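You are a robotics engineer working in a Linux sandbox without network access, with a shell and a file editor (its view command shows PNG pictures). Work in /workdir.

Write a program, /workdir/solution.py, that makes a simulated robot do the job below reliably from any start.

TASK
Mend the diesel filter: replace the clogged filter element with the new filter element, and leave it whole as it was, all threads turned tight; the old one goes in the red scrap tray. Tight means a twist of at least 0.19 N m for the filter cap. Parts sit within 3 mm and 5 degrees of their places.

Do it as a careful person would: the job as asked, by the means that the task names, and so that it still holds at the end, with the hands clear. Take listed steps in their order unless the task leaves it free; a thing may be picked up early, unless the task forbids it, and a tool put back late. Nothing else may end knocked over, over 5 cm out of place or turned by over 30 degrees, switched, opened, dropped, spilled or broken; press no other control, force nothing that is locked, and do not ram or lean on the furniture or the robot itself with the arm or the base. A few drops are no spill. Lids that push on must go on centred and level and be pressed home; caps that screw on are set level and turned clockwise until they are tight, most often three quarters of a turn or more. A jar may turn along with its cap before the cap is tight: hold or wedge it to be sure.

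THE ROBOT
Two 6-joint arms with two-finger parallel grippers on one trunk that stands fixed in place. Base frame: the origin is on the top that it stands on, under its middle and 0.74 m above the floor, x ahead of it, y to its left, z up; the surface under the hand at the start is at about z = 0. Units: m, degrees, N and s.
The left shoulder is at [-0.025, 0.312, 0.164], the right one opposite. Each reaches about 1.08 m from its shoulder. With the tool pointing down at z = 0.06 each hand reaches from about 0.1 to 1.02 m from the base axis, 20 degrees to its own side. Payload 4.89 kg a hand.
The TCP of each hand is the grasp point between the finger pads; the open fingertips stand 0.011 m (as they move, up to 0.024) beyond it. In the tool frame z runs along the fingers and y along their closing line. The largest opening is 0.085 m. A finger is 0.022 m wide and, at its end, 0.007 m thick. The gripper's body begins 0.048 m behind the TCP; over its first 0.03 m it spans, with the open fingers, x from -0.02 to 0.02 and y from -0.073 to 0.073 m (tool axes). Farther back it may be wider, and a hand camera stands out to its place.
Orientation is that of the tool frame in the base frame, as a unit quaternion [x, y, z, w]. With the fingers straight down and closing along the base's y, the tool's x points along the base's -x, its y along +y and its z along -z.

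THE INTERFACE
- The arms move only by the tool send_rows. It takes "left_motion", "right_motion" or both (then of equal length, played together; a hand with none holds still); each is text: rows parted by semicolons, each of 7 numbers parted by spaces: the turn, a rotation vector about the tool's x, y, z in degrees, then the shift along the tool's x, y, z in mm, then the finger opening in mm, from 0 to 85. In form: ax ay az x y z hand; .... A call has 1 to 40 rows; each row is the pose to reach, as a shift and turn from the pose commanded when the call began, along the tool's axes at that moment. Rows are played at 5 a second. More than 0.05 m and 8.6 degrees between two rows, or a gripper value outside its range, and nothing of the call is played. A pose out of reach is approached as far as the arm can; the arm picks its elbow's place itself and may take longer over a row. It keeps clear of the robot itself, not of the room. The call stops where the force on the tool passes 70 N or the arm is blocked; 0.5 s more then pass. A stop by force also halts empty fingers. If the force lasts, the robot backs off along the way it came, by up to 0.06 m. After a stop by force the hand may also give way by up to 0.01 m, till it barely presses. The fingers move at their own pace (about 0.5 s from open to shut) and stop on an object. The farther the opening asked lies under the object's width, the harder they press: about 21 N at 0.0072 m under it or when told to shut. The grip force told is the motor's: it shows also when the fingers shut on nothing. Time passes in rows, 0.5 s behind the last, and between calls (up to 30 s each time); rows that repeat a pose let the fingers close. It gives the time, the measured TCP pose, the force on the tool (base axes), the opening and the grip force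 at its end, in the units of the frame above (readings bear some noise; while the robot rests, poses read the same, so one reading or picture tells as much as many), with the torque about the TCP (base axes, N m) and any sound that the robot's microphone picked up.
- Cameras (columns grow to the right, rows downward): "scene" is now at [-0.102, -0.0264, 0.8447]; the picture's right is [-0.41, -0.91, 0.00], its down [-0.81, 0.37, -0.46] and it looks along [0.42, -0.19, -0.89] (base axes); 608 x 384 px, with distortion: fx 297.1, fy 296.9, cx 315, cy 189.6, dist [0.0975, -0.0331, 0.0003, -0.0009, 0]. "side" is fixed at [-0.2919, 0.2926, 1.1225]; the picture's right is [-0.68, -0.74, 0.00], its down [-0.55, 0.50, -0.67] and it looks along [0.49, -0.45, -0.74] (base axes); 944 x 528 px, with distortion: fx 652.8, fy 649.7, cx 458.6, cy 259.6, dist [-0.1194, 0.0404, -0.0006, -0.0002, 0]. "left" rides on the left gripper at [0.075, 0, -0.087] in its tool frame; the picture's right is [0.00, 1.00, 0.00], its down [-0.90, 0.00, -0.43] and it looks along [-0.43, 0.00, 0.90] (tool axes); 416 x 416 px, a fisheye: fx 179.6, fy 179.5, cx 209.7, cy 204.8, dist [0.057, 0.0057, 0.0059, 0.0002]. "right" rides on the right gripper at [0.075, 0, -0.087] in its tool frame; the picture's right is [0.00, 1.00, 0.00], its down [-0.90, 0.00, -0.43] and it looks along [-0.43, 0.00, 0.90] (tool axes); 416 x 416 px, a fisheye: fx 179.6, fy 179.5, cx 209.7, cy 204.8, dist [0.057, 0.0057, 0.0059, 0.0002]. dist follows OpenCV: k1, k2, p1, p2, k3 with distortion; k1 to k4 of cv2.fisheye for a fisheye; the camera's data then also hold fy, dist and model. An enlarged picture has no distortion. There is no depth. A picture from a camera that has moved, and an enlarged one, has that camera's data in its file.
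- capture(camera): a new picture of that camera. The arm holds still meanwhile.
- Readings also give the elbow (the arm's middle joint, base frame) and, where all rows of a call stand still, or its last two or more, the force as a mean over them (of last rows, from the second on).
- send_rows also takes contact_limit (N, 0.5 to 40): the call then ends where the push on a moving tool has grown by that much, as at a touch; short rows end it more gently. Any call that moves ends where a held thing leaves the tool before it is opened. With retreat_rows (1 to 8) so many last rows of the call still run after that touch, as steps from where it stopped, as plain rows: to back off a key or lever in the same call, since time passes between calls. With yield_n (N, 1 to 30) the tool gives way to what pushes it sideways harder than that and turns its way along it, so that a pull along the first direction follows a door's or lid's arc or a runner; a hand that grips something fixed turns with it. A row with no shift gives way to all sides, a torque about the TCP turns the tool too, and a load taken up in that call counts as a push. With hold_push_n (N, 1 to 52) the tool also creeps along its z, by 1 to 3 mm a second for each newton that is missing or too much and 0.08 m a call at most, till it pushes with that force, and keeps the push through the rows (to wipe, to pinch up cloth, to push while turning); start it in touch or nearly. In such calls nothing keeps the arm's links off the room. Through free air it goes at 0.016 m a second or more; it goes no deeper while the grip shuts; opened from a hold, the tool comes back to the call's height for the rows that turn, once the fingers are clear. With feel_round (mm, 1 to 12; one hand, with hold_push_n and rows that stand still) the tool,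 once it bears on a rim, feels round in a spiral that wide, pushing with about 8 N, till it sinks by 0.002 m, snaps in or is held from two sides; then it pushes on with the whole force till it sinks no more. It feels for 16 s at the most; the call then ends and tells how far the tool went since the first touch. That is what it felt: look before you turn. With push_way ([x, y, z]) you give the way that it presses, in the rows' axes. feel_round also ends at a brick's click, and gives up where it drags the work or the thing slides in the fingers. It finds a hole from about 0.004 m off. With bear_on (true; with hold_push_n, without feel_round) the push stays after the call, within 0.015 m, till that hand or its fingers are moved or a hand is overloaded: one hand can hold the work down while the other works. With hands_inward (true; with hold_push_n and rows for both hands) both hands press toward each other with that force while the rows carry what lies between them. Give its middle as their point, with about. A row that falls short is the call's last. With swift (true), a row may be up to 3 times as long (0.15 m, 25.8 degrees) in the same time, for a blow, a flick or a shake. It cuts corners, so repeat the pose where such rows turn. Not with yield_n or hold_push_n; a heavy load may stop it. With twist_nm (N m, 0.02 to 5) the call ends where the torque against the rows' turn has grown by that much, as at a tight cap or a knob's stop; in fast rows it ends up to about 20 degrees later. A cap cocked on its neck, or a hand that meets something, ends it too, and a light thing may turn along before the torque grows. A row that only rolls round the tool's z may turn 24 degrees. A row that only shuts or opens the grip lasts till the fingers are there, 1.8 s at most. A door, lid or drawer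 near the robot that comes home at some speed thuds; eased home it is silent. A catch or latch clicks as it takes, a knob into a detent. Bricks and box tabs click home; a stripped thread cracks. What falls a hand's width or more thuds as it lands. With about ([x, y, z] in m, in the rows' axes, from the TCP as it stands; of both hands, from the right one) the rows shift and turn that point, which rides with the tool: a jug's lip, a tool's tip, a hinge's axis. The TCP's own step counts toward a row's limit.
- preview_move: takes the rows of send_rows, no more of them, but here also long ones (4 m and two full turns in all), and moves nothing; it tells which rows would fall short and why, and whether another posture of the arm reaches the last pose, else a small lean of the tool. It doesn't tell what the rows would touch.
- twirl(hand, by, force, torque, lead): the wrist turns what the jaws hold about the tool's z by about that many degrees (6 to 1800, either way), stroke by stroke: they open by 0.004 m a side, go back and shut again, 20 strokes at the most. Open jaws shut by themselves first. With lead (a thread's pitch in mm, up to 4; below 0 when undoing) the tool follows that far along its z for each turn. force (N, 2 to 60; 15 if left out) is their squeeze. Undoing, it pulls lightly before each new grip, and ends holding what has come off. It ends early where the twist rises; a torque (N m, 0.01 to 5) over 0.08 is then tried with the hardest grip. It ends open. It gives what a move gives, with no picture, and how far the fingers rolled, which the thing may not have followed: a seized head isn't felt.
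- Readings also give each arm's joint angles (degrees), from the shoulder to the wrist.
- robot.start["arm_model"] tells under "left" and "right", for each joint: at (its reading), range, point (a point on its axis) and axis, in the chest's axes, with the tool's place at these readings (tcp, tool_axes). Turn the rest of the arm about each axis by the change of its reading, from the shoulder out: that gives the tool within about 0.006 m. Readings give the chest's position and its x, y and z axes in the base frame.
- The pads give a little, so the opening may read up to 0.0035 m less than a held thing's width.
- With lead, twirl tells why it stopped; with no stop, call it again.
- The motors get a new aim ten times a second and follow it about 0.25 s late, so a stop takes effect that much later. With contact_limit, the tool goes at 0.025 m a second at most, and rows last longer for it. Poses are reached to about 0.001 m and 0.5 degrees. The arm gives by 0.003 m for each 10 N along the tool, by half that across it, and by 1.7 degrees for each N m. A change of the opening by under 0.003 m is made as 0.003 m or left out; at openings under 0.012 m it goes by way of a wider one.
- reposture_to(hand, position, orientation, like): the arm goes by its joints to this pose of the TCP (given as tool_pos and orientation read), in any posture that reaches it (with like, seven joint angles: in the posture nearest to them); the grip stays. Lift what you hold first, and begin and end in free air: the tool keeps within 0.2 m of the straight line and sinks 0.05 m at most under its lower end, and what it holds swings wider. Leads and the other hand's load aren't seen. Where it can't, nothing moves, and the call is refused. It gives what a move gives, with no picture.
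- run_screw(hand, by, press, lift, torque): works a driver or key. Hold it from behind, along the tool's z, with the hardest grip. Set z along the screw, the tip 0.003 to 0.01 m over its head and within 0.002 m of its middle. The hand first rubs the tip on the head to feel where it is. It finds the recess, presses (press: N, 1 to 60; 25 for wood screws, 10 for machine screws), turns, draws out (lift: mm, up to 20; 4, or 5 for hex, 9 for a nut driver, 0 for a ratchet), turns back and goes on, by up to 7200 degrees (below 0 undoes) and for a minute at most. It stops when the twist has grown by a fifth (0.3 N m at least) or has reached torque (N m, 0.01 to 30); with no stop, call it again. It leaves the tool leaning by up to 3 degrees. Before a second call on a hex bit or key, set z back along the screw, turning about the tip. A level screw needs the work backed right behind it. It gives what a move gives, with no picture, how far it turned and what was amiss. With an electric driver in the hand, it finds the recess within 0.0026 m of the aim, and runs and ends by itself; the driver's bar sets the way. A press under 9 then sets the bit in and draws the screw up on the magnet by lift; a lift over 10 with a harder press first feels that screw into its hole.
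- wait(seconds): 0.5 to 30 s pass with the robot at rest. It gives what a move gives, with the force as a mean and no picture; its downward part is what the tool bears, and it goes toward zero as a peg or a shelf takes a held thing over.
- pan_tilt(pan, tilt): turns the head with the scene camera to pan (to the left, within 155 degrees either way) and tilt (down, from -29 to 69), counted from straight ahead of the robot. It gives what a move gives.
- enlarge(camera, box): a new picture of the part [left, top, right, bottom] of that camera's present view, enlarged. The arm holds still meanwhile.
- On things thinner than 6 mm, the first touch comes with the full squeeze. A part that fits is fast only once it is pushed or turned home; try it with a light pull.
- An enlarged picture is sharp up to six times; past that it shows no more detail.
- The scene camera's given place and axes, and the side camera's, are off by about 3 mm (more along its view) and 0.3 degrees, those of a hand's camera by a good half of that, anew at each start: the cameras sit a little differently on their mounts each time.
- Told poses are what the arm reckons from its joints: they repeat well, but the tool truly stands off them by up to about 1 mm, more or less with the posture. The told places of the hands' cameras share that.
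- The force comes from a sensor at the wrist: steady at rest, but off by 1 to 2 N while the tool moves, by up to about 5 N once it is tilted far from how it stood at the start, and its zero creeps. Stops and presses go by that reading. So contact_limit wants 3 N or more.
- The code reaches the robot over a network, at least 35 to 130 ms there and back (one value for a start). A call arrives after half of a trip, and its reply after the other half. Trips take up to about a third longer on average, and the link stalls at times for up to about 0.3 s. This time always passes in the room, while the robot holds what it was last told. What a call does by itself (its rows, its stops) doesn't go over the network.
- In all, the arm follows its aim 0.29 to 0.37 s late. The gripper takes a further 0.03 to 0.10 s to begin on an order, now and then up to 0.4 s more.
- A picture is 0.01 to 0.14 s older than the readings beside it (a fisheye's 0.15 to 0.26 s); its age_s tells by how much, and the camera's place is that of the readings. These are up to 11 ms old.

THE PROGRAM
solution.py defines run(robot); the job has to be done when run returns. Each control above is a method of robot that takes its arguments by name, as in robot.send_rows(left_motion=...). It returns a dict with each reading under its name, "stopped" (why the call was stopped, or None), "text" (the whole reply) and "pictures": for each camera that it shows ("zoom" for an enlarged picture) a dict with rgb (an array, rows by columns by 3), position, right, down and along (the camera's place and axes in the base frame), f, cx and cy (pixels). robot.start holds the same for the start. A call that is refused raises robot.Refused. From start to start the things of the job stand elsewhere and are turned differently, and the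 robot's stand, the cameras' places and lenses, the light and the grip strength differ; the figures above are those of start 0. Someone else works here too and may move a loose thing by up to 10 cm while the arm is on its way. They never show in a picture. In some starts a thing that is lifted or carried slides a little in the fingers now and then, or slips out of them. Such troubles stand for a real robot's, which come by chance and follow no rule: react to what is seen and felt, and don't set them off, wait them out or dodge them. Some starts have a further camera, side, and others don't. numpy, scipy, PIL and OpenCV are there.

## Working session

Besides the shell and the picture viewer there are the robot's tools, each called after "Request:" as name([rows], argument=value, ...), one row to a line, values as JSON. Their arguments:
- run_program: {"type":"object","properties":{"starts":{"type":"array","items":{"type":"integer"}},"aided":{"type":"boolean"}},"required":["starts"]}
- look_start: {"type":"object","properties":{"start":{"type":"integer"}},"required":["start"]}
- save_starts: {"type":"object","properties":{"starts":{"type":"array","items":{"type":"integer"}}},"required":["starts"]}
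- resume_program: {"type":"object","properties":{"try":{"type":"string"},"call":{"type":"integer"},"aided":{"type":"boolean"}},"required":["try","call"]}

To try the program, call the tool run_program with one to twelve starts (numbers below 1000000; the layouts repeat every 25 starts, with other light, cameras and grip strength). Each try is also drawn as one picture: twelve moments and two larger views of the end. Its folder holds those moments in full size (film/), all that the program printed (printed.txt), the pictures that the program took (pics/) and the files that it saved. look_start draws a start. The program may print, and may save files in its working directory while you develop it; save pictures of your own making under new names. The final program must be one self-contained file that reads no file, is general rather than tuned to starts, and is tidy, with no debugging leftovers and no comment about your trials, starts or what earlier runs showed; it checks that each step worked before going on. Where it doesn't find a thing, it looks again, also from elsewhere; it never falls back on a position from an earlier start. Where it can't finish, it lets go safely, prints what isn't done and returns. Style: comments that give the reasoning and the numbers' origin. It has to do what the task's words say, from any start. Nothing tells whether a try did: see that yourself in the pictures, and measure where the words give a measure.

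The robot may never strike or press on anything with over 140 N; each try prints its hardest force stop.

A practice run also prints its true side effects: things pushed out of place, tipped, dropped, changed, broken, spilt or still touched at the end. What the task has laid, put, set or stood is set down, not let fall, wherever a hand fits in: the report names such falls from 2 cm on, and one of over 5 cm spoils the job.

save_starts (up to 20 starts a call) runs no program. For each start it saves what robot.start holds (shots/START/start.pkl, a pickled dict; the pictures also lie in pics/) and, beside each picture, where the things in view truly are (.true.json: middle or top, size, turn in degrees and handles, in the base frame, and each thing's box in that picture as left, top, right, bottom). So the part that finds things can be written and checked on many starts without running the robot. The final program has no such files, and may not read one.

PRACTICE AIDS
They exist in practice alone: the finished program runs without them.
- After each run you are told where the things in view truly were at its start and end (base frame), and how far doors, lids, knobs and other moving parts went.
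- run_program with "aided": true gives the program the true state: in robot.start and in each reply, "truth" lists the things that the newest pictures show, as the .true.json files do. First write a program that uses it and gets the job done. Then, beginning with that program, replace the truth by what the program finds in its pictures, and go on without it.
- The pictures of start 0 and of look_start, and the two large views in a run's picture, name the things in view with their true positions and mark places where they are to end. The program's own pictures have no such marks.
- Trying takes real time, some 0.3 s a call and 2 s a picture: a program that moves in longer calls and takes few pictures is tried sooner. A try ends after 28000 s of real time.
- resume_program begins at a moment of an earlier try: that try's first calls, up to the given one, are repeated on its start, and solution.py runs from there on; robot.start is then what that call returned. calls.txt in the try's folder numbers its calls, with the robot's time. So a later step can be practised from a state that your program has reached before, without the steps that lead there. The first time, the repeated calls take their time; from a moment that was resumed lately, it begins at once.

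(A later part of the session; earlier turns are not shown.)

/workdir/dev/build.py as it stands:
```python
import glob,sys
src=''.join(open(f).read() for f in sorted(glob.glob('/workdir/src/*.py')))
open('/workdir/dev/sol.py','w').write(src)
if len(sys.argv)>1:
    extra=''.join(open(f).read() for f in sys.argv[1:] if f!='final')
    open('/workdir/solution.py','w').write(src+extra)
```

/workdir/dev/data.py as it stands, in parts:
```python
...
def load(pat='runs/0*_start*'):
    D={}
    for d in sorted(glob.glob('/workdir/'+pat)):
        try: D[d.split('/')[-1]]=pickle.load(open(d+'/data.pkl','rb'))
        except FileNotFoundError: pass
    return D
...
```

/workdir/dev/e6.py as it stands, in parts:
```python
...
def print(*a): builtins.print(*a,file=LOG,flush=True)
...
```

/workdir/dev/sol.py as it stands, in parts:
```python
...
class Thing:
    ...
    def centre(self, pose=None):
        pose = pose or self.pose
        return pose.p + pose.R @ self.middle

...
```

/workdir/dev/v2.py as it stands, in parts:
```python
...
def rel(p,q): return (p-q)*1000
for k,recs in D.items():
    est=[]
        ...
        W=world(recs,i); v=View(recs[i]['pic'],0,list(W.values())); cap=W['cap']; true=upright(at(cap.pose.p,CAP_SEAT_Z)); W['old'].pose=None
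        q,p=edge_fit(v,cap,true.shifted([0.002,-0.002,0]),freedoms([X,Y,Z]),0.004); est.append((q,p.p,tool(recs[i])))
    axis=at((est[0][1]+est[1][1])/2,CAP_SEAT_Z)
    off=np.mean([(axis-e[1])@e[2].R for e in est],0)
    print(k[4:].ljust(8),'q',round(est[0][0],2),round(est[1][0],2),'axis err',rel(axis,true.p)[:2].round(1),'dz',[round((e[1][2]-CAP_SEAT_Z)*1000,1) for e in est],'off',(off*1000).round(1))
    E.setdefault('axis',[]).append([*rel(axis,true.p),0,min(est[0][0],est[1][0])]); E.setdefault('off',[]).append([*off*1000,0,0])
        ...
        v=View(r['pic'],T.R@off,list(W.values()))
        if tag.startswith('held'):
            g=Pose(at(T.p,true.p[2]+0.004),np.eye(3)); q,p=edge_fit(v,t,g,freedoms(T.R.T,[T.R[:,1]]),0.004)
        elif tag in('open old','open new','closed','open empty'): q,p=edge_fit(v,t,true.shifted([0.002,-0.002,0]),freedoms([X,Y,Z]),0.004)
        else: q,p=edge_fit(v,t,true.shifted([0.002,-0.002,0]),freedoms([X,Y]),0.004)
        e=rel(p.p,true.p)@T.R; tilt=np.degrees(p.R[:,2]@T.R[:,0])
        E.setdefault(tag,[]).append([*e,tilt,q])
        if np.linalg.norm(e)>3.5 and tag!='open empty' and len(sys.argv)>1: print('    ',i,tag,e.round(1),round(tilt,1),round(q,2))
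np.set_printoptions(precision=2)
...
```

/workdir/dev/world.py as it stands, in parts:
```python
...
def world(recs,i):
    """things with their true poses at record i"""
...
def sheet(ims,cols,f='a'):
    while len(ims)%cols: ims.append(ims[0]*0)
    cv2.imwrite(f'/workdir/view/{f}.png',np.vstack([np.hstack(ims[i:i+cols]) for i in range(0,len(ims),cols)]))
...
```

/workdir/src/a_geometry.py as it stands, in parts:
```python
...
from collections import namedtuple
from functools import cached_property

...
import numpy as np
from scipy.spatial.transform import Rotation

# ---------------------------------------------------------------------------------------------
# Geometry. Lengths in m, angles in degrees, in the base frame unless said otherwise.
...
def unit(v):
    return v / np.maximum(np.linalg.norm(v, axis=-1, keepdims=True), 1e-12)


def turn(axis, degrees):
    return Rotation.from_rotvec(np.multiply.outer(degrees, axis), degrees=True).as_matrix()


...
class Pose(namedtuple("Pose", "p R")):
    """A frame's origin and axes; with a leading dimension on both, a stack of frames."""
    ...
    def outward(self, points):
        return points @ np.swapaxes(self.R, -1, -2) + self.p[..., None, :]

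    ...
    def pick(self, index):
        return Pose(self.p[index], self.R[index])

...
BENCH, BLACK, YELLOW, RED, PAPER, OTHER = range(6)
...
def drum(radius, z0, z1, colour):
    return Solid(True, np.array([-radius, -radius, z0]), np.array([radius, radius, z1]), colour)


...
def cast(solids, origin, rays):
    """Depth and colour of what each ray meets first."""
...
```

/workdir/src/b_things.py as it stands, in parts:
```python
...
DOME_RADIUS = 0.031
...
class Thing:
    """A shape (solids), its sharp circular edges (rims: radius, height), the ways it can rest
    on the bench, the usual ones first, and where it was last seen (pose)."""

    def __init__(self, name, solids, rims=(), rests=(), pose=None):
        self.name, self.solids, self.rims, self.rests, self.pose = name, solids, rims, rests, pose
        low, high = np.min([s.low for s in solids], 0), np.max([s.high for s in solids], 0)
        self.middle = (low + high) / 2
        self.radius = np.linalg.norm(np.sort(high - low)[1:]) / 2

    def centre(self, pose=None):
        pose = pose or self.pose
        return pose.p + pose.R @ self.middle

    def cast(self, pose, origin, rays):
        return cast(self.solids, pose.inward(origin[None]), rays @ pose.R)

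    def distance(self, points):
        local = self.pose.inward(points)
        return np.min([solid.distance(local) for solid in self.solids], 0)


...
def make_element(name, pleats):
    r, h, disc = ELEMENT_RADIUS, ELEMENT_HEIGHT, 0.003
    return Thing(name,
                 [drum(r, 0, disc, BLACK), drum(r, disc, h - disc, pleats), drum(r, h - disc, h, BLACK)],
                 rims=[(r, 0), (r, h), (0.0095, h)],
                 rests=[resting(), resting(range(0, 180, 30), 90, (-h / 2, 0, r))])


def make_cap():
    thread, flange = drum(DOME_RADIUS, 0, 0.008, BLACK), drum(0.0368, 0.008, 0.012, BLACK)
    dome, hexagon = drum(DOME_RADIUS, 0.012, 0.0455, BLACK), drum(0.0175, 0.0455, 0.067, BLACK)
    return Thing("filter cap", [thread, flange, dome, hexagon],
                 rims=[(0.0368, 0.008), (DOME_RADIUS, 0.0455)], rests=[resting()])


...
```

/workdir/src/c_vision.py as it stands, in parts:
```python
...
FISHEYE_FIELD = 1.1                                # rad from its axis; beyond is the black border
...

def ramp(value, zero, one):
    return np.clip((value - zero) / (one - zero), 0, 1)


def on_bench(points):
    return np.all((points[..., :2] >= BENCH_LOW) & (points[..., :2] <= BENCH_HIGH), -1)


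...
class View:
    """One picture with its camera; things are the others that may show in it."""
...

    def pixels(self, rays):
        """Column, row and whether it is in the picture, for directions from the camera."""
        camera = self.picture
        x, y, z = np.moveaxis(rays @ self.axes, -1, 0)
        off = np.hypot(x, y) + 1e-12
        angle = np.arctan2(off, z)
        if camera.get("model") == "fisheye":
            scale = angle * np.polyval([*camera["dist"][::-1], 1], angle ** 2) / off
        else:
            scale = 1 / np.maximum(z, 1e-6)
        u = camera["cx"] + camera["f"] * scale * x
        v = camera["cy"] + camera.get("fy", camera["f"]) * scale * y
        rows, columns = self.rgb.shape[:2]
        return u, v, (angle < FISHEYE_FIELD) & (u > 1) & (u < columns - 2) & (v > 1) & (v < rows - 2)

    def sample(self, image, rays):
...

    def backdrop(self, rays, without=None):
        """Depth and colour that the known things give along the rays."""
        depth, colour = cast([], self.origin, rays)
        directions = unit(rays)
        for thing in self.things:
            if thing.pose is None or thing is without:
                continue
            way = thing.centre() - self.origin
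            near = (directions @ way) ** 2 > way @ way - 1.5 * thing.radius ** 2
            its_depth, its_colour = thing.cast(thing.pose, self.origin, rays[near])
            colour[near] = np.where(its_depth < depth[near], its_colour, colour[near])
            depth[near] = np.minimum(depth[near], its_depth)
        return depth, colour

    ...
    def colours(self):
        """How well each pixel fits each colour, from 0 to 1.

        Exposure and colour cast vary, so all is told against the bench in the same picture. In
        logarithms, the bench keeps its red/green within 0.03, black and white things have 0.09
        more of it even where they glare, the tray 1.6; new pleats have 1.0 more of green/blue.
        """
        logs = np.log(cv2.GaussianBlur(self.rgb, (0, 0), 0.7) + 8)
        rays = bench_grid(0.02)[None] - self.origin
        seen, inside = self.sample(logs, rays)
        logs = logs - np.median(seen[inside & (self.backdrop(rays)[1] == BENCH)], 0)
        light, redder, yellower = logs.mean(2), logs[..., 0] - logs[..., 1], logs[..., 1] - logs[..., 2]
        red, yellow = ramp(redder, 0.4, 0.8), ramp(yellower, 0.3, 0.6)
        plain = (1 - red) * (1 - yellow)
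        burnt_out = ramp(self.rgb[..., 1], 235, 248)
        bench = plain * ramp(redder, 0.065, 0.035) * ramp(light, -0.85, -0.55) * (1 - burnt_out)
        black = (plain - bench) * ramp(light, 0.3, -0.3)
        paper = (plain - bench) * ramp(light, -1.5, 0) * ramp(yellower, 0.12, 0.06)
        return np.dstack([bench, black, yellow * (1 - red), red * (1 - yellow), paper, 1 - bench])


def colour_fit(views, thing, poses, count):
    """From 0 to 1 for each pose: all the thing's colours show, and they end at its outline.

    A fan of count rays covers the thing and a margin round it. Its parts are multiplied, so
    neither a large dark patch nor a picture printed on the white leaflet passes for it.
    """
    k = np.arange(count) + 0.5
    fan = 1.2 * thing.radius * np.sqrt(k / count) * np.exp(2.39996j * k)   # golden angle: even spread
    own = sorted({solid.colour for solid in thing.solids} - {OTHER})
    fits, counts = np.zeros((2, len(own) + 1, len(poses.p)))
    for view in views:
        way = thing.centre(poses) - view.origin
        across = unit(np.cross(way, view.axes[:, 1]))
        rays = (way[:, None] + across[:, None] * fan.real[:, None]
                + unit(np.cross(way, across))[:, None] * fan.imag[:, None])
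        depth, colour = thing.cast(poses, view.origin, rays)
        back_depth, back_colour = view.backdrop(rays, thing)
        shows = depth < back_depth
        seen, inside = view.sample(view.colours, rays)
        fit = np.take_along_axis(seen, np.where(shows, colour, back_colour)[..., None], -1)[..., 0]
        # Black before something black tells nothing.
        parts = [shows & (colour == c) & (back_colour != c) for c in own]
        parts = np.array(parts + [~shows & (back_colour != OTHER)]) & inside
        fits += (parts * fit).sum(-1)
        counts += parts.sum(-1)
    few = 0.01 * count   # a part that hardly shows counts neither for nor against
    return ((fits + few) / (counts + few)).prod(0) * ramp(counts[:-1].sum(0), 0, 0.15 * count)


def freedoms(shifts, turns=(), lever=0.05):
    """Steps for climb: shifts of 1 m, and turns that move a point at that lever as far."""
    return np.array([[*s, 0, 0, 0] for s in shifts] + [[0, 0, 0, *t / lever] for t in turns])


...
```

```bash
cd /workdir && python3 - <<'E'
s=open('src/c_vision.py').read()
s=s[:s.index("def freedoms(")]+'''def freedoms(shifts, turns=()):
    """Ways in which a pose may vary, one a row: a shift, then a rotation vector in rad."""
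    return np.array([[*shift, 0, 0, 0] for shift in shifts] + [[0, 0, 0, *vector] for vector in turns])


def varied(thing, pose, moves):
    """A stack of poses, one for each move; turns are about the thing's centre."""
    R = Rotation.from_rotvec(moves[:, 3:]).as_matrix() @ pose.R
    return Pose(thing.centre(pose) + moves[:, :3] - R @ thing.middle, R)


def climb(score, thing, pose, free, halvings):
    """Pattern search from a pose, with steps that are halved so often. Gives (score, pose)."""
    moves = np.array(list(itertools.product((0, -1, 1), repeat=len(free)))) @ free
    for size in 0.5 ** np.arange(halvings + 1):
        for _ in range(10):
            poses = varied(thing, pose, moves * size)
            scores = score(poses)
            pose = poses.pick(np.argmax(scores))
            if np.argmax(scores) == 0:
                break
    return Found(scores.max(), pose)


def search(views, thing, rests, spots):
    """The best fit of a thing that rests in one of these ways near one of these spots."""
    poses = Pose(np.concatenate([spots + rest.p for rest in rests]),
                 np.repeat([rest.R for rest in rests], len(spots), 0))
    for count, keep in ((30, 600), (200, 4)):   # a sparse fan weeds out the bare bench quickly
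        poses = poses.pick(np.argsort(-colour_fit(views, thing, count, poses))[:keep])
    free = freedoms([X * thing.radius, Y * thing.radius], [Z] if len(rests) > 1 else []) / 8
    score = partial(colour_fit, views, thing, 900)
    return best_of(climb(score, thing, poses.pick(k), free, 3) for k in range(len(poses.p)))


class Rims:
    """The stretches of a thing's rims that the camera sees near a pose, and the picture's edges."""

    def __init__(self, view, thing, pose, blur):
        self.view, self.thing = view, thing
        ring = turn(Z, np.arange(0, 360, 2 * blur)) @ X
        points = np.concatenate([ring * radius + Z * height for radius, height in thing.rims])
        tangents = np.tile(np.cross(Z, ring), (len(thing.rims), 1))
        rays = pose.outward(points) - view.origin
        # The points lie at depth 1 along their rays; whatever comes earlier hides them.
        shows = np.minimum(thing.cast(pose, view.origin, rays)[0], view.backdrop(rays, thing)[0]) > 0.995
        self.points, self.beside = points[shows], (points + 1e-4 * tangents)[shows]
        logs = cv2.GaussianBlur(np.log(view.rgb + 30), (0, 0), blur)
        self.slopes = [slope * blur for slope in np.gradient(logs, axis=(1, 0))]

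    def drawn(self, poses):
        """Pixels of the points, and the rims' normals there."""
        pixels, beside = (self.view.pixels(poses.outward(points) - self.view.origin)
                          for points in (self.points, self.beside))
        return pixels, unit(beside - pixels)[..., ::-1] * (1, -1)

    def score(self, poses):
        """From 0 to 1. It levels off above a step of about 8 % in brightness, so that many edges
        in the right direction count for more than a few strong ones."""
        pixels, normals = self.drawn(poses)
        across, down = (sample(slope, pixels) for slope in self.slopes)
        along_normal = np.linalg.norm(across * normals[..., :1] + down * normals[..., 1:], axis=-1)
        return (along_normal / (np.sqrt((across ** 2 + down ** 2).sum(-1)) + 0.03)).mean(-1)

    def settle(self, pose, free, step):
        """Climbs with the freedoms remixed so that each moves the rims by about step pixels:
        a shift along the line of sight hardly shows, and would stall the search."""
        pixels, normals = self.drawn(pose)
        moved = ((self.drawn(varied(self.thing, pose, free / 100))[0] - pixels) * normals).sum(-1) * 100
        squares, mixes = np.linalg.eigh(moved @ moved.T / len(pixels))
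        return climb(self.score, self.thing, pose, step * (mixes / np.sqrt(squares + 4)).T @ free, 2)


def edge_fit(view, thing, pose, free):
    """Lays a thing's rims on the picture's edges, within plus or minus the freedoms of a pose."""
    rims = Rims(view, thing, pose, blur=3.5)
    if len(rims.points) < 15:
        return Found(0.0, pose)
    poses = varied(thing, pose, (2 * qmc.Halton(len(free), scramble=False).random(2500) - 1) @ free)
    found = [rims.settle(poses.pick(k), free, 3.0) for k in np.argsort(-rims.score(poses))[:6]]
    rims = Rims(view, thing, pose, blur=1.4)
    return best_of(rims.settle(guess.pose, free, 0.8) for guess in found)
'''
old=s[s.index("    def pixels(self"):s.index("    def backdrop(")]
new='''    def pixels(self, rays):
        """Column and row for directions from the camera; far outside for those out of its field."""
        camera = self.picture
        local = rays @ self.axes
        off = np.hypot(local[..., :1], local[..., 1:2]) + 1e-12
        angle = np.arctan2(off, local[..., 2:])
        if camera.get("model") == "fisheye":
            radius = angle * np.polyval([*camera["dist"][::-1], 1], angle ** 2)
        else:
            radius = np.tan(angle)
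        radius = np.where(angle < FISHEYE_FIELD, radius, 10)
        focal = camera["f"], camera.get("fy", camera["f"])
        return local[..., :2] * (radius / off) * focal + (camera["cx"], camera["cy"])

'''
s=s.replace(old,new)
s=s.replace('''        seen, inside = self.sample(logs, rays)
        logs = logs - np.median(seen[inside & (self.backdrop(rays)[1] == BENCH)], 0)
''','''        seen = sample(logs, self.pixels(rays))
        logs = logs - np.median(seen[seen.any(-1) & (self.backdrop(rays)[1] == BENCH)], 0)
''')
s=s.replace("red * (1 - yellow), paper, 1 - bench])","red * (1 - yellow), paper, np.ones_like(paper)])")
s=s.replace("seen, inside = view.sample(view.colours, rays)","seen = sample(view.colours, view.pixels(rays))").replace("(back_colour != OTHER)]) & inside","(back_colour != OTHER)]) & (seen[..., OTHER] > 0.99)")
s=s.replace('''def on_bench(''','''def best_of(found):
    return max(found, key=lambda one: one.score)


def sample(image, pixels):
    """The image's values at a table of pixels; zero outside it."""
    return cv2.remap(image, pixels.astype(np.float32), None, cv2.INTER_LINEAR)


def on_bench(''')
s=s.replace('''

def ramp(''','''
Found = namedtuple("Found", "score pose")


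def ramp(''')
open('src/c_vision.py','w').write(s)
s=open('src/a_geometry.py').read()
s=s.replace("import cached_property","import cached_property, partial").replace("import Rotation\n","import Rotation\nfrom scipy.stats import qmc\n")
open('src/a_geometry.py','w').write(s)
s=open('dev/v2.py').read()
s=s.replace("freedoms([X,Y,Z]),0.004); est","freedoms(np.eye(3)*0.012)); est").replace("freedoms([X,Y,Z]),0.004)","freedoms(np.diag([0.004,0.004,0.01])))").replace("freedoms([X,Y]),0.004)","freedoms([X*0.008,Y*0.008]))").replace("freedoms(T.R.T,[T.R[:,1]]),0.004)","freedoms((T.R*[0.012,0.002,0.012]).T,[T.R[:,1]*0.35]))")
s=s.replace("    print(k[4:].ljust(8),'q'","    if len(sys.argv)>1: print(k[4:].ljust(8),'q'").replace("[round((e[1][2]-CAP_SEAT_Z)*1000,1) for e in est]","np.round([(e[1][2]-CAP_SEAT_Z)*1000 for e in est],1)")
open('dev/v2.py','w').write(s)
E
cd dev && time python3 v2.py v
```

```text
start0   q 0.82 0.85 axis err [-0.3  0.1] dz [-4.8 -4.4] off [ 1.9  0.9 -4.6]
     4 held filter cap [-6.5 -0.6  5. ] 24.7 0.81
     5 held filter cap [-6.5 -0.9  4.4] 25.2 0.79
     8 held filter cap [-5.8 -0.2  5.5] 24.7 0.8
     34 held filter cap [-5.2 -0.8  4.7] 24.3 0.81
     35 held filter cap [-5.3 -0.3  3.2] 24.4 0.85
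     36 held filter cap [ 0.4 -1.   6.7] 14.3 0.72
     37 held filter cap [-6.5 -1.3  3.4] 24.0 0.76
     38 held filter cap [-6.1 -0.7  3.4] 24.2 0.8
start16  q 0.81 0.83 axis err [0.2 0.4] dz [-0.1 -0. ] off [ 0.   0.7 -0.1]
     4 held filter cap [-6.2 -0.2  5.4] 24.0 0.8
     5 held filter cap [-5.1  0.1  3.7] 23.9 0.77
     35 held filter cap [-5.8  0.3  3.5] 24.6 0.76
     36 held filter cap [-5.2 -0.4  2.4] 23.1 0.75
     37 held filter cap [-5.6  0.3  2.7] 24.1 0.79
start5   q 0.83 0.85 axis err [ 1.1 -0.1] dz [-3.5 -3.4] off [ 2.9  1.  -3.4]
     4 held filter cap [-4.  -1.7  3. ] 24.3 0.82
     5 held filter cap [-4.9 -0.5  2.8] 24.4 0.8
     35 held filter cap [ 5.7 -0.9 11.1] 9.9 0.74
     36 held filter cap [ 3.9 -0.7 11. ] 11.9 0.74
     37 held filter cap [-5.2 -0.8  3.2] 25.1 0.8
start9   q 0.83 0.86 axis err [ 0.2 -0.2] dz [0.  0.7] off [1.3 0.  0.3]
     4 held filter cap [-5.3 -0.6  5.1] 24.6 0.79
     5 held filter cap [-4.1  0.2  3.2] 24.2 0.76
     10 open old [ 2.  -2.2 -3. ] 0.1 0.83
     35 held filter cap [-4.8 -0.7  3.5] 24.1 0.76
     36 held filter cap [-2.4 -0.1  8.2] 20.0 0.76
     37 held filter cap [-4.6 -0.1  3.3] 23.9 0.81
start10  q 0.84 0.87 axis err [0.5 0.4] dz [-3.8 -3.2] off [ 2.6  0.1 -3.5]
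     4 held filter cap [-5.4 -1.1  4.5] 24.5 0.82
     5 held filter cap [ 3.  -0.5  8.1] 13.3 0.74
     35 held filter cap [ 2.9 -0.6  7.4] 13.1 0.74
     36 held filter cap [-4.6 -0.4  2.2] 24.5 0.78
     37 held filter cap [-5.7 -0.6  4.7] 24.7 0.81
start11  q 0.81 0.86 axis err [0.3 0.3] dz [-5. -5.] off [ 4.   1.5 -5. ]
     4 held filter cap [-6.3 -0.3  4.1] 25.2 0.8
     5 held filter cap [ 3.2 -0.3 10.9] 11.4 0.73
     35 held filter cap [1.9 0.5 8.9] 13.4 0.72
     36 held filter cap [-5.9 -0.   0.7] 25.4 0.76
     37 held filter cap [-6.1 -0.5  2. ] 25.3 0.79
start12  q 0.84 0.82 axis err [ 0.5 -0. ] dz [-3.8 -3.6] off [ 1.4  1.3 -3.7]
     4 held filter cap [-5.1 -0.7  3.3] 23.9 0.82
     5 held filter cap [-5.3 -0.3  3.9] 23.9 0.8
     6 held filter cap [-5.9 -0.   3.2] 24.2 0.84
     36 held filter cap [ 2.6 -0.9 12.9] 11.3 0.74
     37 held filter cap [ 2.1 -0.2  8.7] 13.9 0.75
     38 held filter cap [-6.  -0.6  4.3] 24.6 0.81
start13  q 0.83 0.85 axis err [ 0.6 -0.7] dz [3.  3.1] off [-2.4  3.3  3. ]
     4 held filter cap [-5.   0.7  4.3] 23.2 0.81
     5 held filter cap [-4.1 -0.   4.8] 23.2 0.8
     36 held filter cap [-4.5  0.6  5. ] 23.2 0.75
     37 held filter cap [-4.7  0.5  5.1] 22.8 0.77
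     38 held filter cap [-4.5 -0.1  4. ] 22.9 0.8
start14  q 0.84 0.86 axis err [0.2 0.1] dz [-0.5  0.2] off [ 0.4  0.6 -0.2]
     4 held filter cap [-5.9 -0.4  6.4] 24.5 0.82
     5 held filter cap [-6.3 -0.4  6. ] 24.7 0.78
     35 held filter cap [-5.1 -0.6  3.3] 23.1 0.78
     36 held filter cap [-3.9 -0.3  5.8] 21.8 0.77
     37 held filter cap [-5.8 -0.3  2.8] 23.7 0.81
start18  q 0.83 0.86 axis err [-0.1  0.1] dz [-2.  -1.6] off [ 0.5  2.9 -1.8]
     4 held filter cap [-4.8 -0.1  3.1] 23.8 0.8
     5 held filter cap [ 2.   0.4 12.9] 12.6 0.75
     35 held filter cap [-5.7  0.2  3.1] 24.2 0.76
     36 held filter cap [-5.3  0.2  2.2] 24.4 0.76
     37 held filter cap [-6.2 -0.3  5.9] 24.2 0.78
start2   q 0.83 0.86 axis err [-0.2  0.2] dz [-6.3 -6.1] off [ 2.2  1.4 -6.2]
     4 held filter cap [-5.7  0.1  4.2] 24.3 0.81
     5 held filter cap [2.4 0.5 8.8] 12.6 0.74
     33 held filter cap [-5.2  0.4  2.7] 24.1 0.79
     34 held filter cap [-5.   0.4  3. ] 24.0 0.84
     35 held filter cap [-0.4  0.5  6. ] 17.2 0.74
     36 held filter cap [-5.5  0.6  4.1] 23.9 0.76
     37 held filter cap [-5.5  0.3  2.8] 24.2 0.81
start3   q 0.81 0.85 axis err [-0.  -0.3] dz [-4.2 -3.9] off [ 0.7  1.3 -4.1]
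     4 held filter cap [-4.9 -0.4  3.2] 24.0 0.81
     5 held filter cap [-5.9 -0.3  4.4] 24.1 0.78
     6 held filter cap [-4.7 -0.2  3. ] 24.0 0.84
     7 held filter cap [-5.1  0.1  1. ] 23.9 0.82
     10 open old [ 1.5 -1.9 -2.7] 0.1 0.83
     35 held filter cap [-6.1  0.   2.6] 25.0 0.78
     36 held filter cap [-5.6  0.1  4.8] 24.4 0.78
     37 held filter cap [-4.6 -0.4  2.1] 23.9 0.81
start4   q 0.84 0.85 axis err [ 0.5 -0.2] dz [-5.3 -4. ] off [ 2.2 -1.4 -4.7]
     4 held filter cap [-4.7 -0.2  3. ] 24.4 0.81
     5 held filter cap [-5.   0.   2.4] 24.6 0.8
     33 held filter cap [-4.3 -0.3  3. ] 24.0 0.79
     35 held filter cap [-4.9 -0.4  3.7] 24.1 0.76
     36 held filter cap [-5.5 -0.   3.5] 24.7 0.76
     37 held filter cap [-4.9 -0.1  2.5] 24.2 0.8
start6   q 0.84 0.82 axis err [0.  0.5] dz [-4.2 -3.3] off [ 1.   1.7 -3.8]
     4 held filter cap [-5.4 -0.1  3.2] 23.9 0.8
     5 held filter cap [-5.5 -0.1  4.6] 23.7 0.78
     35 held filter cap [-5.7 -0.4  1.8] 23.8 0.75
     36 held filter cap [-3.8 -0.1  6.2] 20.9 0.76
     37 held filter cap [-5.1 -0.1  1.4] 23.9 0.79
start7   q 0.82 0.85 axis err [-0.3  0.4] dz [-1.7 -1.2] off [ 1.5  2.  -1.5]
     4 held filter cap [-6.4  0.4  5.9] 24.9 0.79
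     5 held filter cap [ 2.5  0.3 13.5] 12.1 0.73
     35 held filter cap [-5.3 -0.1  2.2] 24.4 0.76
     36 held filter cap [-3.2 -0.4  5. ] 19.4 0.73
     37 held filter cap [-5.6 -0.2  2.6] 24.1 0.78
start8   q 0.83 0.85 axis err [0.2 0.3] dz [-5.6 -5.4] off [ 1.9  0.3 -5.5]
     4 held filter cap [-5.6 -0.3  2.9] 24.3 0.81
     5 held filter cap [-5.2 -0.3  1.9] 24.7 0.76
     6 held filter cap [-5.1  0.2  2.4] 24.6 0.85
     35 held filter cap [-4.2  0.3  3.9] 22.1 0.77
     36 held filter cap [-4.4 -0.5  3.4] 22.1 0.78
     37 held filter cap [-5.  -0.1  1.8] 23.8 0.8
start17  q 0.84 0.85 axis err [0.2 0.2] dz [-2.  -2.6] off [ 3.2 -0.6 -2.3]
     4 held filter cap [-5.9 -1.5  3.4] 24.8 0.8
     5 held filter cap [-6.3 -1.7  5.1] 24.7 0.77
     35 held filter cap [-6.1 -1.3  2.3] 25.2 0.77
     36 held filter cap [-6.2 -1.1  1.5] 25.4 0.77
     37 held filter cap [-5.6 -1.1  1.1] 25.1 0.8
start19  q 0.82 0.86 axis err [-0.7  0.9] dz [-3.  -3.6] off [ 1.9  0.9 -3.3]
     4 held filter cap [-5.9  0.1  6.3] 24.5 0.82
     5 held filter cap [2.6 0.5 9.7] 12.8 0.74
     33 held filter cap [-4.3 -0.1  5.7] 23.6 0.79
     35 held filter cap [-5.6 -0.2  2.3] 24.2 0.78
     36 held filter cap [-5.7  0.2  3.7] 24.2 0.78
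     37 held filter cap [-5.5  0.1  3.2] 24.1 0.8
start26  q 0.8 0.84 axis err [0.6 0.1] dz [-5.  -5.7] off [ 3.9  0.9 -5.4]
     4 held filter cap [-5.2 -0.3  3.2] 24.7 0.81
     5 held filter cap [ 4.  -0.9  8.1] 12.8 0.73
     34 held filter cap [-6.9 -0.3  5.2] 25.7 0.84
     35 held filter cap [ 5.9 -0.3  9.6] 10.3 0.74
     36 held filter cap [ 4.1 -0.2  9.6] 12.0 0.74
     37 held filter cap [-5.8 -0.8  4.2] 25.3 0.8
start27  q 0.82 0.86 axis err [-0.5  0.8] dz [-2.2 -0.9] off [ 1.5 -0.2 -1.6]
     4 held filter cap [-6.5 -0.5  4.1] 25.0 0.8
     5 held filter cap [-7.5  0.1  5.7] 25.1 0.75
start28  q 0.83 0.86 axis err [-0.6  0.1] dz [-1.2 -1.3] off [ 2.6 -0.2 -1.3]
     4 held filter cap [-5.9  0.7  3.5] 25.0 0.81
     5 held filter cap [2.7 0.3 9.8] 12.9 0.74
     35 held filter cap [-5.  -0.   2.6] 24.6 0.76
     36 held filter cap [-0.4  0.   7.9] 17.0 0.73
     37 held filter cap [-5.6  0.7  3.2] 24.6 0.8
start29  q 0.84 0.85 axis err [-0.   0.6] dz [-3.9 -3. ] off [ 0.9  0.9 -3.4]
     4 held filter cap [-5.8 -0.4  3.7] 24.3 0.81
     5 held filter cap [-6.3 -0.4  3.6] 24.6 0.78
     28 held new filter element [-4.2 -0.3  1.9] 1.5 0.85
     35 held filter cap [-4.7  0.2  1.3] 22.4 0.76
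     36 held filter cap [-6.4 -0.1  3.6] 24.1 0.76
     37 held filter cap [-5.8 -0.   3.3] 23.9 0.8
start30  q 0.85 0.84 axis err [-0.3 -0.2] dz [-1.6 -2.3] off [ 1.   2.6 -2. ]
     4 held filter cap [-5.5  0.4  3.6] 24.4 0.83
     5 held filter cap [-6.2  0.   4.4] 24.7 0.79
     36 held filter cap [1.7 0.3 7.7] 14.3 0.74
     37 held filter cap [1.  0.9 7.6] 14.2 0.74
     38 held filter cap [-3.1  0.4 -2.8] 15.4 0.71
start31  q 0.83 0.83 axis err [-0.3  0.1] dz [3.2 3. ] off [-2.1  0.4  3.1]
     4 held filter cap [-5.7 -0.1  5.3] 23.5 0.78
     5 held filter cap [-5.6 -0.3  4.7] 23.5 0.75
     28 held new filter element [-2.9  0.1  2.1] 0.9 0.84
     35 held filter cap [-5.2 -0.1  4.8] 24.0 0.74
     36 held filter cap [-4.8  0.1  4.4] 23.0 0.72
     37 held filter cap [-5.5 -0.4  4.1] 23.5 0.77
start32  q 0.8 0.85 axis err [-0.8 -0.7] dz [-3.7 -3.3] off [ 2.6  3.2 -3.5]
     4 held filter cap [-4.7  1.3  4.5] 24.6 0.8
     10 open old [ 2.3 -0.5 -3.3] 0.1 0.81
     35 held filter cap [3.4 0.6 7.1] 12.9 0.73
     36 held filter cap [8.1 1.4 7.7] 6.9 0.74
     37 held filter cap [-1.9  0.3 -6.8] 23.6 0.81
start33  q 0.84 0.86 axis err [-0.1 -0.5] dz [-3.  -1.7] off [ 0.8  1.9 -2.4]
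     4 held filter cap [-5.7 -0.1  5.6] 24.7 0.81
     5 held filter cap [ 4.   0.2 12.2] 11.3 0.73
     10 open old [ 2.2 -1.5 -2.4] 0.1 0.82
     35 held filter cap [-5.4  0.7  3.8] 24.1 0.77
     36 held filter cap [-5.5  0.8  3.7] 24.3 0.76
     37 held filter cap [-5.3  0.6  4.2] 24.1 0.79
start34  q 0.84 0.85 axis err [-0.3  0.3] dz [-2.6 -2.4] off [ 1.6  0.5 -2.5]
     4 held filter cap [-5.4  0.3  2.2] 24.5 0.82
     5 held filter cap [ 1.7  0.2 11.5] 12.6 0.76
     35 held filter cap [-6.3  0.4  3.7] 24.8 0.75
     36 held filter cap [-5.2 -0.1  2.9] 24.6 0.77
     37 held filter cap [-6.  -0.   2.7] 24.6 0.8
start40  q 0.83 0.86 axis err [-0.2 -0.2] dz [-3.9 -3.1] off [ 0.6 -0.5 -3.5]
     4 held filter cap [-5.3  0.5  4.2] 23.9 0.81
     5 held filter cap [ 1.5 -0.1 11.4] 13.0 0.73
     35 held filter cap [-5.3 -0.4  2.4] 24.0 0.77
     36 held filter cap [-5.5 -0.3  2.7] 23.9 0.76
     37 held filter cap [-4.8 -0.   2.8] 23.9 0.8
axis                         28 med [-0.03  0.14  0.    0.    0.83] sd [0.43 0.39 0.   0.   0.01] min [-0.8  -0.72  0.    0.    0.8 ] max [1.07 0.87 0.   0.   0.84]
off                          28 med [ 1.51  0.89 -3.37  0.    0.  ] sd [1.43 1.13 2.26 0.   0.  ] min [-2.39 -1.4  -6.22  0.    0.  ] max [3.96 3.33 3.1  0.   0.  ]
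held filter cap              275 med [-0.61 -0.14  1.95 12.56  0.81] sd [ 3.13  0.49  3.2  11.46  0.04] min [-7.53 -1.7  -6.8  -0.34  0.71] max [ 8.06  1.43 13.53 25.74  0.87]
table cap                    55 med [ 0.41  0.   -0.    0.    0.81] sd [0.59 0.46 0.   0.17 0.01] min [-1.07 -0.98 -0.01 -0.34  0.77] max [1.35 0.87 0.01 0.34 0.82]
open old                     28 med [ 1.34 -0.17 -2.32  0.11  0.81] sd [0.98 0.8  1.33 0.16 0.01] min [-1.72 -2.25 -3.35 -0.23  0.79] max [2.25 0.75 2.14 0.46 0.83]
held clogged filter element  168 med [-0.82 -0.28  0.27 -0.25  0.83] sd [0.91 0.48 0.53 0.49 0.03] min [-2.97 -1.45 -1.06 -1.14  0.76] max [2.38 0.9  1.43 1.57 0.89]
open empty                   28 med [ 19.78  -2.41 -17.77  -0.     0.53] sd [13.52  2.24 20.02  0.15  0.07] min [-23.2   -4.07 -25.81  -0.34   0.42] max [21.83  3.79 54.75  0.23  0.68]
table new                    28 med [-0.35 -0.1  -0.   -0.04  0.82] sd [0.58 0.6  0.   0.22 0.03] min [-1.69 -1.03 -0.01 -0.36  0.77] max [0.82 1.78 0.01 0.35 0.89]
held new filter element      132 med [-0.19 -0.17 -0.17 -0.37  0.83] sd [0.85 0.55 0.59 0.5  0.03] min [-4.23 -1.31 -1.42 -1.31  0.76] max [1.53 1.22 2.13 1.52 0.9 ]
open new                     26 med [-0.46 -0.04  0.13 -0.11  0.83] sd [0.6  0.44 0.83 0.15 0.01] min [-1.4  -0.73 -1.35 -0.46  0.8 ] max [0.96 1.12 1.4  0.23 0.85]
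closed                       27 med [ 0.4  -0.38 -0.29 -0.    0.87] sd [0.4  0.42 0.78 0.23 0.01] min [-0.79 -0.97 -1.91 -0.66  0.85] max [1.07 0.57 1.05 0.32 0.89]
real	4m54.294s
user	4m44.078s
sys	0m12.906s
```

```bash
cd /workdir && python3 - <<'E'
s=open('src/c_vision.py').read()
old=s[s.index("        ring = turn(Z, np.arange"):s.index("    def drawn(")]
new='''        angles = np.arange(blur, 360, 2 * blur)
        points, beside = (np.concatenate([rim.points(angles + ahead) for rim in thing.rims]) for ahead in (0, 0.1))
        rays = pose.outward(points) - view.origin
        # The points lie at depth 1 along their rays; whatever comes earlier hides them.
        shows = np.minimum(thing.cast(pose, view.origin, rays)[0], view.backdrop(rays, thing)[0]) > 0.995
        self.points, self.beside = points[shows], beside[shows]
        smooth, level = (cv2.GaussianBlur(view.rgb + 30, (0, 0), sigma) for sigma in (blur, 4 * blur))
        self.slopes = [slope * blur / level for slope in np.gradient(smooth, axis=(1, 0))]

'''
s=s.replace(old,new); open('src/c_vision.py','w').write(s)
s=open('src/a_geometry.py').read()
s+='''

class Rim(namedtuple("Rim", "radius height corners", defaults=[0])):
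    """A sharp edge round the z axis: a circle, or a regular polygon with so many corners."""

    def points(self, angles):
        radius = np.full(len(angles), self.radius)
        if self.corners:
            half = np.pi / self.corners
            radius *= np.cos(half) / np.cos(np.radians(angles) % (2 * half) - half)
        return turn(Z, angles) @ X * radius[:, None] + Z * self.height
'''
open('src/a_geometry.py','w').write(s)
s=open('src/b_things.py').read()
s=s.replace("rims=[(r, 0), (r, h), (0.0095, h)]","rims=[Rim(r, 0), Rim(r, h), Rim(0.0095, h)]").replace("rims=[(0.0368, 0.008), (DOME_RADIUS, 0.0455)]","rims=[Rim(0.0368, 0.008), Rim(DOME_RADIUS, 0.0455), Rim(0.0175, 0.067, 6)]").replace("its sharp circular edges (rims: radius, height)","its sharp edges (rims)")
open('src/b_things.py','w').write(s)
E
cd dev && cat >> world.py <<'E'
def drawrims(view,thing,pose,sc=1.4):
    im=(255*(view.picture['rgb'][...,::-1]/255.)**0.6).astype(np.uint8); im=cv2.resize(im,None,fx=sc,fy=sc,interpolation=cv2.INTER_CUBIC)
    for q in Rims(view,thing,pose,2).drawn(pose)[0]: cv2.circle(im,(int((q[0]+.5)*sc),int((q[1]+.5)*sc)),1,(0,0,255),-1)
    return im
E
cat > v3.py <<'E'
from world import *
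D=load(); cases=[]; ims=[]
cap=make_cap()
for k,recs in list(D.items())[:14]:
    for i,r in enumerate(recs):
        if r['tag'] in('closed','table cap') or i==7:
            W=world(recs,i); W['old'].pose=W['new'].pose=None; true=W.pop('cap').pose; v=View(r['pic'],0,list(W.values()))
            q,p=edge_fit(v,cap,true,freedoms(np.eye(3)*0.007,[Z*0.53])); cases.append((v,p,true))
            if len(ims)<6: ims.append(drawrims(v,cap,p))
sheet(ims,3)
def total():
    f=[Rims(v,cap,p,1.4).settle(p,freedoms(np.eye(3)*0.007,[Z*0.53]),0.8) for v,p,t in cases]
    return np.mean([x.score for x in f]),np.median([x.pose.p[2]-c[2].p[2] for x,c in zip(f,cases)])*1000
for j,fld,vals in ((2,'radius',(0.0168,0.0171,0.0174,0.0177)),(0,'radius',(0.036,0.0364,0.0368,0.0372)),(1,'height',(0.0455,0.0462,0.047))):
    res=[]
    for x in vals:
        cap.rims[j]=cap.rims[j]._replace(**{fld:x})
        if j==0: cap.solids[1]=drum(x,0.008,0.012,BLACK)
        res.append((*total(),x))
    print(j,fld,np.array(res)); x=max(res)[2]; cap.rims[j]=cap.rims[j]._replace(**{fld:x})
    if j==0: cap.solids[1]=drum(x,0.008,0.012,BLACK)
E
time python3 v3.py
```

```text
2 radius [[ 0.7244 -0.6071  0.0168]
 [ 0.7608 -1.2313  0.0171]
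 [ 0.7825 -1.749   0.0174]
 [ 0.789  -2.3176  0.0177]]
0 radius [[ 0.7855 -2.187   0.036 ]
 [ 0.7886 -2.2492  0.0364]
 [ 0.789  -2.3176  0.0368]
 [ 0.7866 -2.5009  0.0372]]
1 height [[ 0.789  -2.3176  0.0455]
 [ 0.7763 -2.6327  0.0462]
 [ 0.7521 -2.9543  0.047 ]]
real	1m43.536s
user	1m41.284s
sys	0m2.621s
```

View /workdir/view/a.png

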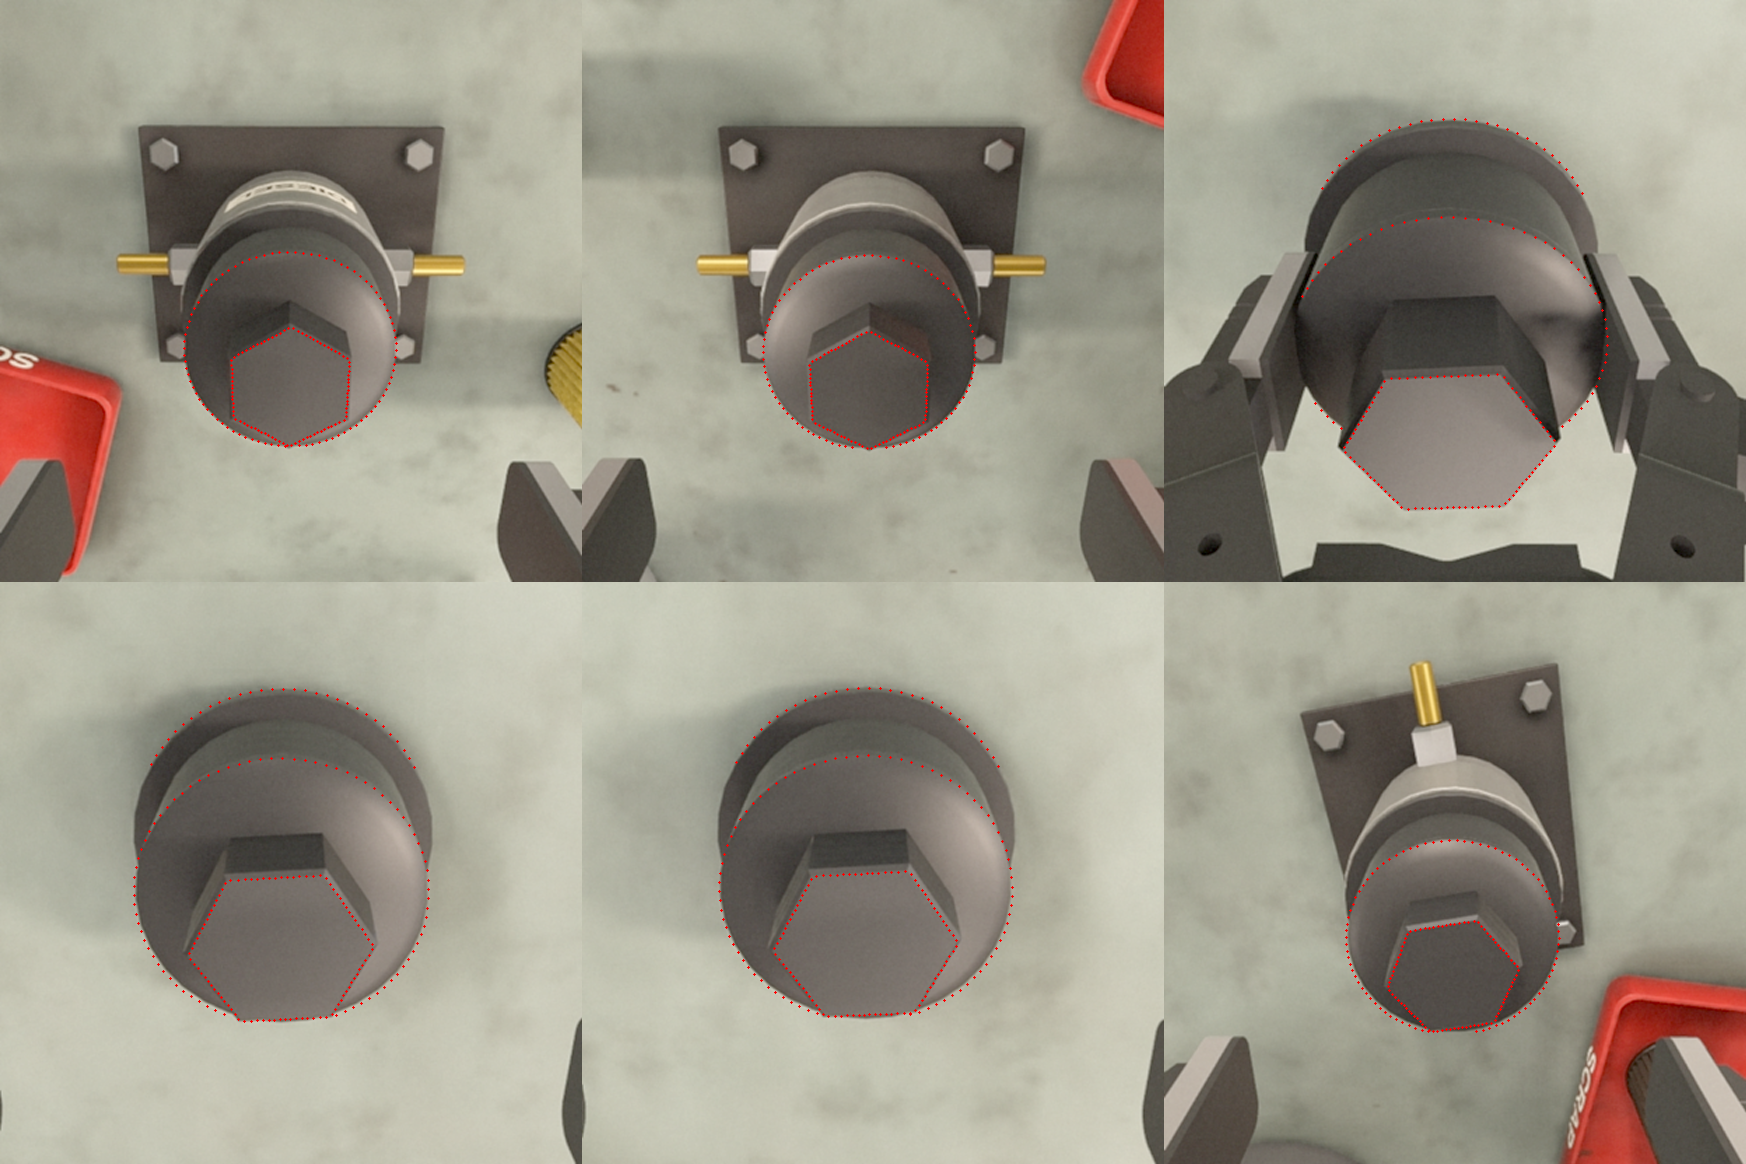

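```bash
cd /workdir && sed -i 's/0\.0455/0.045/g; s/0\.0368/0.0366/g; s/0\.0175/0.0176/g' src/b_things.py && cd dev && python3 - <<'E'
s=open('v2.py').read()
s=s.replace("freedoms(np.eye(3)*0.012))","freedoms(np.eye(3)*0.012,[Z*0.53]))")
s=s.replace("freedoms(np.diag([0.004,0.004,0.01]))","freedoms(np.diag([0.004,0.004,0.01]),spin)").replace("freedoms([X*0.008,Y*0.008])","freedoms([X*0.008,Y*0.008],spin)")
s=s.replace("        if tag.startswith('held'):","        spin=[Z*0.53] if n=='cap' else []\n        if tag.startswith('held'):").replace("[T.R[:,1]*0.35])","[T.R[:,1]*0.35]+spin)")
s=s.replace("for k,recs in D.items():","for k,recs in list(D.items())[int(sys.argv[1])::2]:").replace("    if len(sys.argv)>1: print(k[4:]","    if 0: print(k[4:]").replace("print('    ',i,tag","print(k,i,tag")
open('v2.py','w').write(s)
E
(OMP_NUM_THREADS=1 python3 v2.py 0 > /tmp/o0 & sleep 3; OMP_NUM_THREADS=1 python3 v2.py 1 > /tmp/o1; wait); cat /tmp/o0 /tmp/o1 | tail -60
```

```text
009_start5 12 held clogged filter element [-2.9 -1.3  1.9] 0.4 0.87
axis                         14 med [-0.19  0.16  0.    0.    0.79] sd [0.48 0.27 0.   0.   0.01] min [-1.06 -0.67  0.    0.    0.76] max [0.77 0.48 0.   0.   0.8 ]
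off                          14 med [ 2.1   0.92 -2.33  0.    0.  ] sd [0.89 1.15 1.44 0.   0.  ] min [ 0.39 -1.4  -5.07  0.    0.  ] max [3.73 2.96 0.04 0.   0.  ]
held filter cap              140 med [ 0.51 -0.37 -0.31 -0.29  0.81] sd [0.54 0.57 0.51 0.37 0.03] min [-1.05 -1.51 -1.38 -0.8   0.72] max [1.95 1.19 0.65 2.43 0.84]
table cap                    28 med [ 0.19 -0.   -0.    0.    0.76] sd [0.59 0.5  0.   0.16 0.02] min [-1.13 -1.11 -0.01 -0.34  0.72] max [1.08 0.71 0.01 0.23 0.8 ]
open old                     14 med [ 1.17 -0.3  -1.51  0.11  0.81] sd [0.8  0.62 1.14 0.17 0.01] min [-1.42 -1.84 -2.23 -0.23  0.79] max [2.03 0.42 2.66 0.46 0.83]
held clogged filter element  84 med [-1.16 -0.36  1.12 -0.26  0.83] sd [0.76 0.47 0.55 0.54 0.03] min [-2.97 -1.32 -0.49 -0.86  0.76] max [0.74 0.65 2.55 1.62 0.88]
open empty                   14 med [ 18.4   -2.73 -11.85  -0.     0.54] sd [10.92  2.35 14.71  0.15  0.08] min [-10.91  -6.36 -18.86  -0.34   0.42] max [21.52  3.28 24.66  0.23  0.68]
table new                    14 med [ 0.16 -0.04  0.   -0.09  0.82] sd [0.71 0.49 0.   0.26 0.03] min [-0.92 -1.14 -0.01 -0.36  0.78] max [1.27 0.56 0.01 0.35 0.87]
held new filter element      66 med [-0.37 -0.23  0.71 -0.51  0.83] sd [0.84 0.49 0.51 0.46 0.03] min [-2.41 -1.17 -0.66 -1.07  0.76] max [1.37 0.83 1.76 0.86 0.9 ]
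open new                     13 med [-0.55 -0.22  0.45 -0.11  0.82] sd [0.62 0.32 0.77 0.17 0.02] min [-1.32 -0.73 -0.54 -0.46  0.79] max [0.84 0.22 1.83 0.23 0.85]
closed                       14 med [ 0.35 -0.39 -1.5   0.08  0.82] sd [0.37 0.37 0.49 0.28 0.01] min [-0.73 -0.83 -2.41 -0.66  0.78] max [ 0.78  0.52 -0.43  0.32  0.84]
010_start11 11 held clogged filter element [-3.   0.1  2.3] 0.6 0.89
010_start11 12 held clogged filter element [-2.9 -0.6  1.8] 0.4 0.88
010_start13 11 held clogged filter element [-4.1 -1.1  1.9] 1.2 0.84
010_start13 29 held new filter element [-3.6 -0.3  1.5] 0.9 0.84
010_start3 16 held clogged filter element [-1.7 -1.2  7.3] -2.4 0.66
011_start33 10 open old [ 2.3 -1.4 -2.5] 0.1 0.82
axis                         14 med [-0.28  0.29  0.    0.    0.78] sd [0.32 0.44 0.   0.   0.01] min [-0.78 -0.58  0.    0.    0.76] max [0.31 0.89 0.   0.   0.8 ]
off                          14 med [ 0.86  0.79 -2.44  0.    0.  ] sd [1.54 1.06 2.64 0.   0.  ] min [-2.64 -0.58 -5.24  0.    0.  ] max [3.69 3.16 3.77 0.   0.  ]
held filter cap              135 med [ 0.39 -0.14 -0.58 -0.29  0.81] sd [0.52 0.38 0.45 0.23 0.03] min [-0.73 -1.23 -1.58 -0.73  0.74] max [1.67 0.65 0.42 0.31 0.85]
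table cap                    27 med [ 0.07 -0.05 -0.    0.    0.77] sd [0.58 0.41 0.   0.17 0.02] min [-1.06 -1.02 -0.01 -0.23  0.73] max [1.25 0.42 0.   0.34 0.79]
open old                     14 med [ 1.17 -0.38 -1.49  0.    0.82] sd [0.83 0.88 1.09 0.15 0.01] min [-1.28 -2.33 -2.45 -0.23  0.8 ] max [2.33 0.61 2.3  0.34 0.83]
held clogged filter element  84 med [-0.53 -0.36  0.88 -0.4   0.83] sd [0.96 0.49 0.9  0.56 0.03] min [-4.07 -1.49 -0.9  -2.44  0.66] max [2.38 0.85 7.27 1.22 0.89]
open empty                   14 med [ 20.13  -2.71 -17.31   0.     0.53] sd [15.18  1.91 23.2   0.13  0.06] min [-23.93  -3.56 -19.76  -0.23   0.44] max [21.34  1.97 54.97  0.23  0.65]
table new                    14 med [ 0.16 -0.24  0.   -0.01  0.81] sd [0.56 0.62 0.   0.16 0.02] min [-1.22 -0.97 -0.   -0.25  0.77] max [1.03 1.59 0.01 0.32 0.85]
held new filter element      66 med [-0.26 -0.14  0.53 -0.34  0.83] sd [0.86 0.55 0.56 0.51 0.03] min [-3.57 -1.36 -0.95 -1.41  0.78] max [1.67 1.01 2.1  0.89 0.88]
open new                     13 med [-0.57 -0.02  0.9  -0.23  0.83] sd [0.6  0.41 0.72 0.14 0.01] min [-1.42 -0.57 -0.82 -0.34  0.82] max [0.6  0.93 2.14 0.11 0.85]
closed                       13 med [ 0.49 -0.37 -1.87 -0.08  0.81] sd [0.56 0.34 0.95 0.15 0.01] min [-0.83 -0.79 -3.   -0.26  0.78] max [1.24 0.34 0.17 0.23 0.84]
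```

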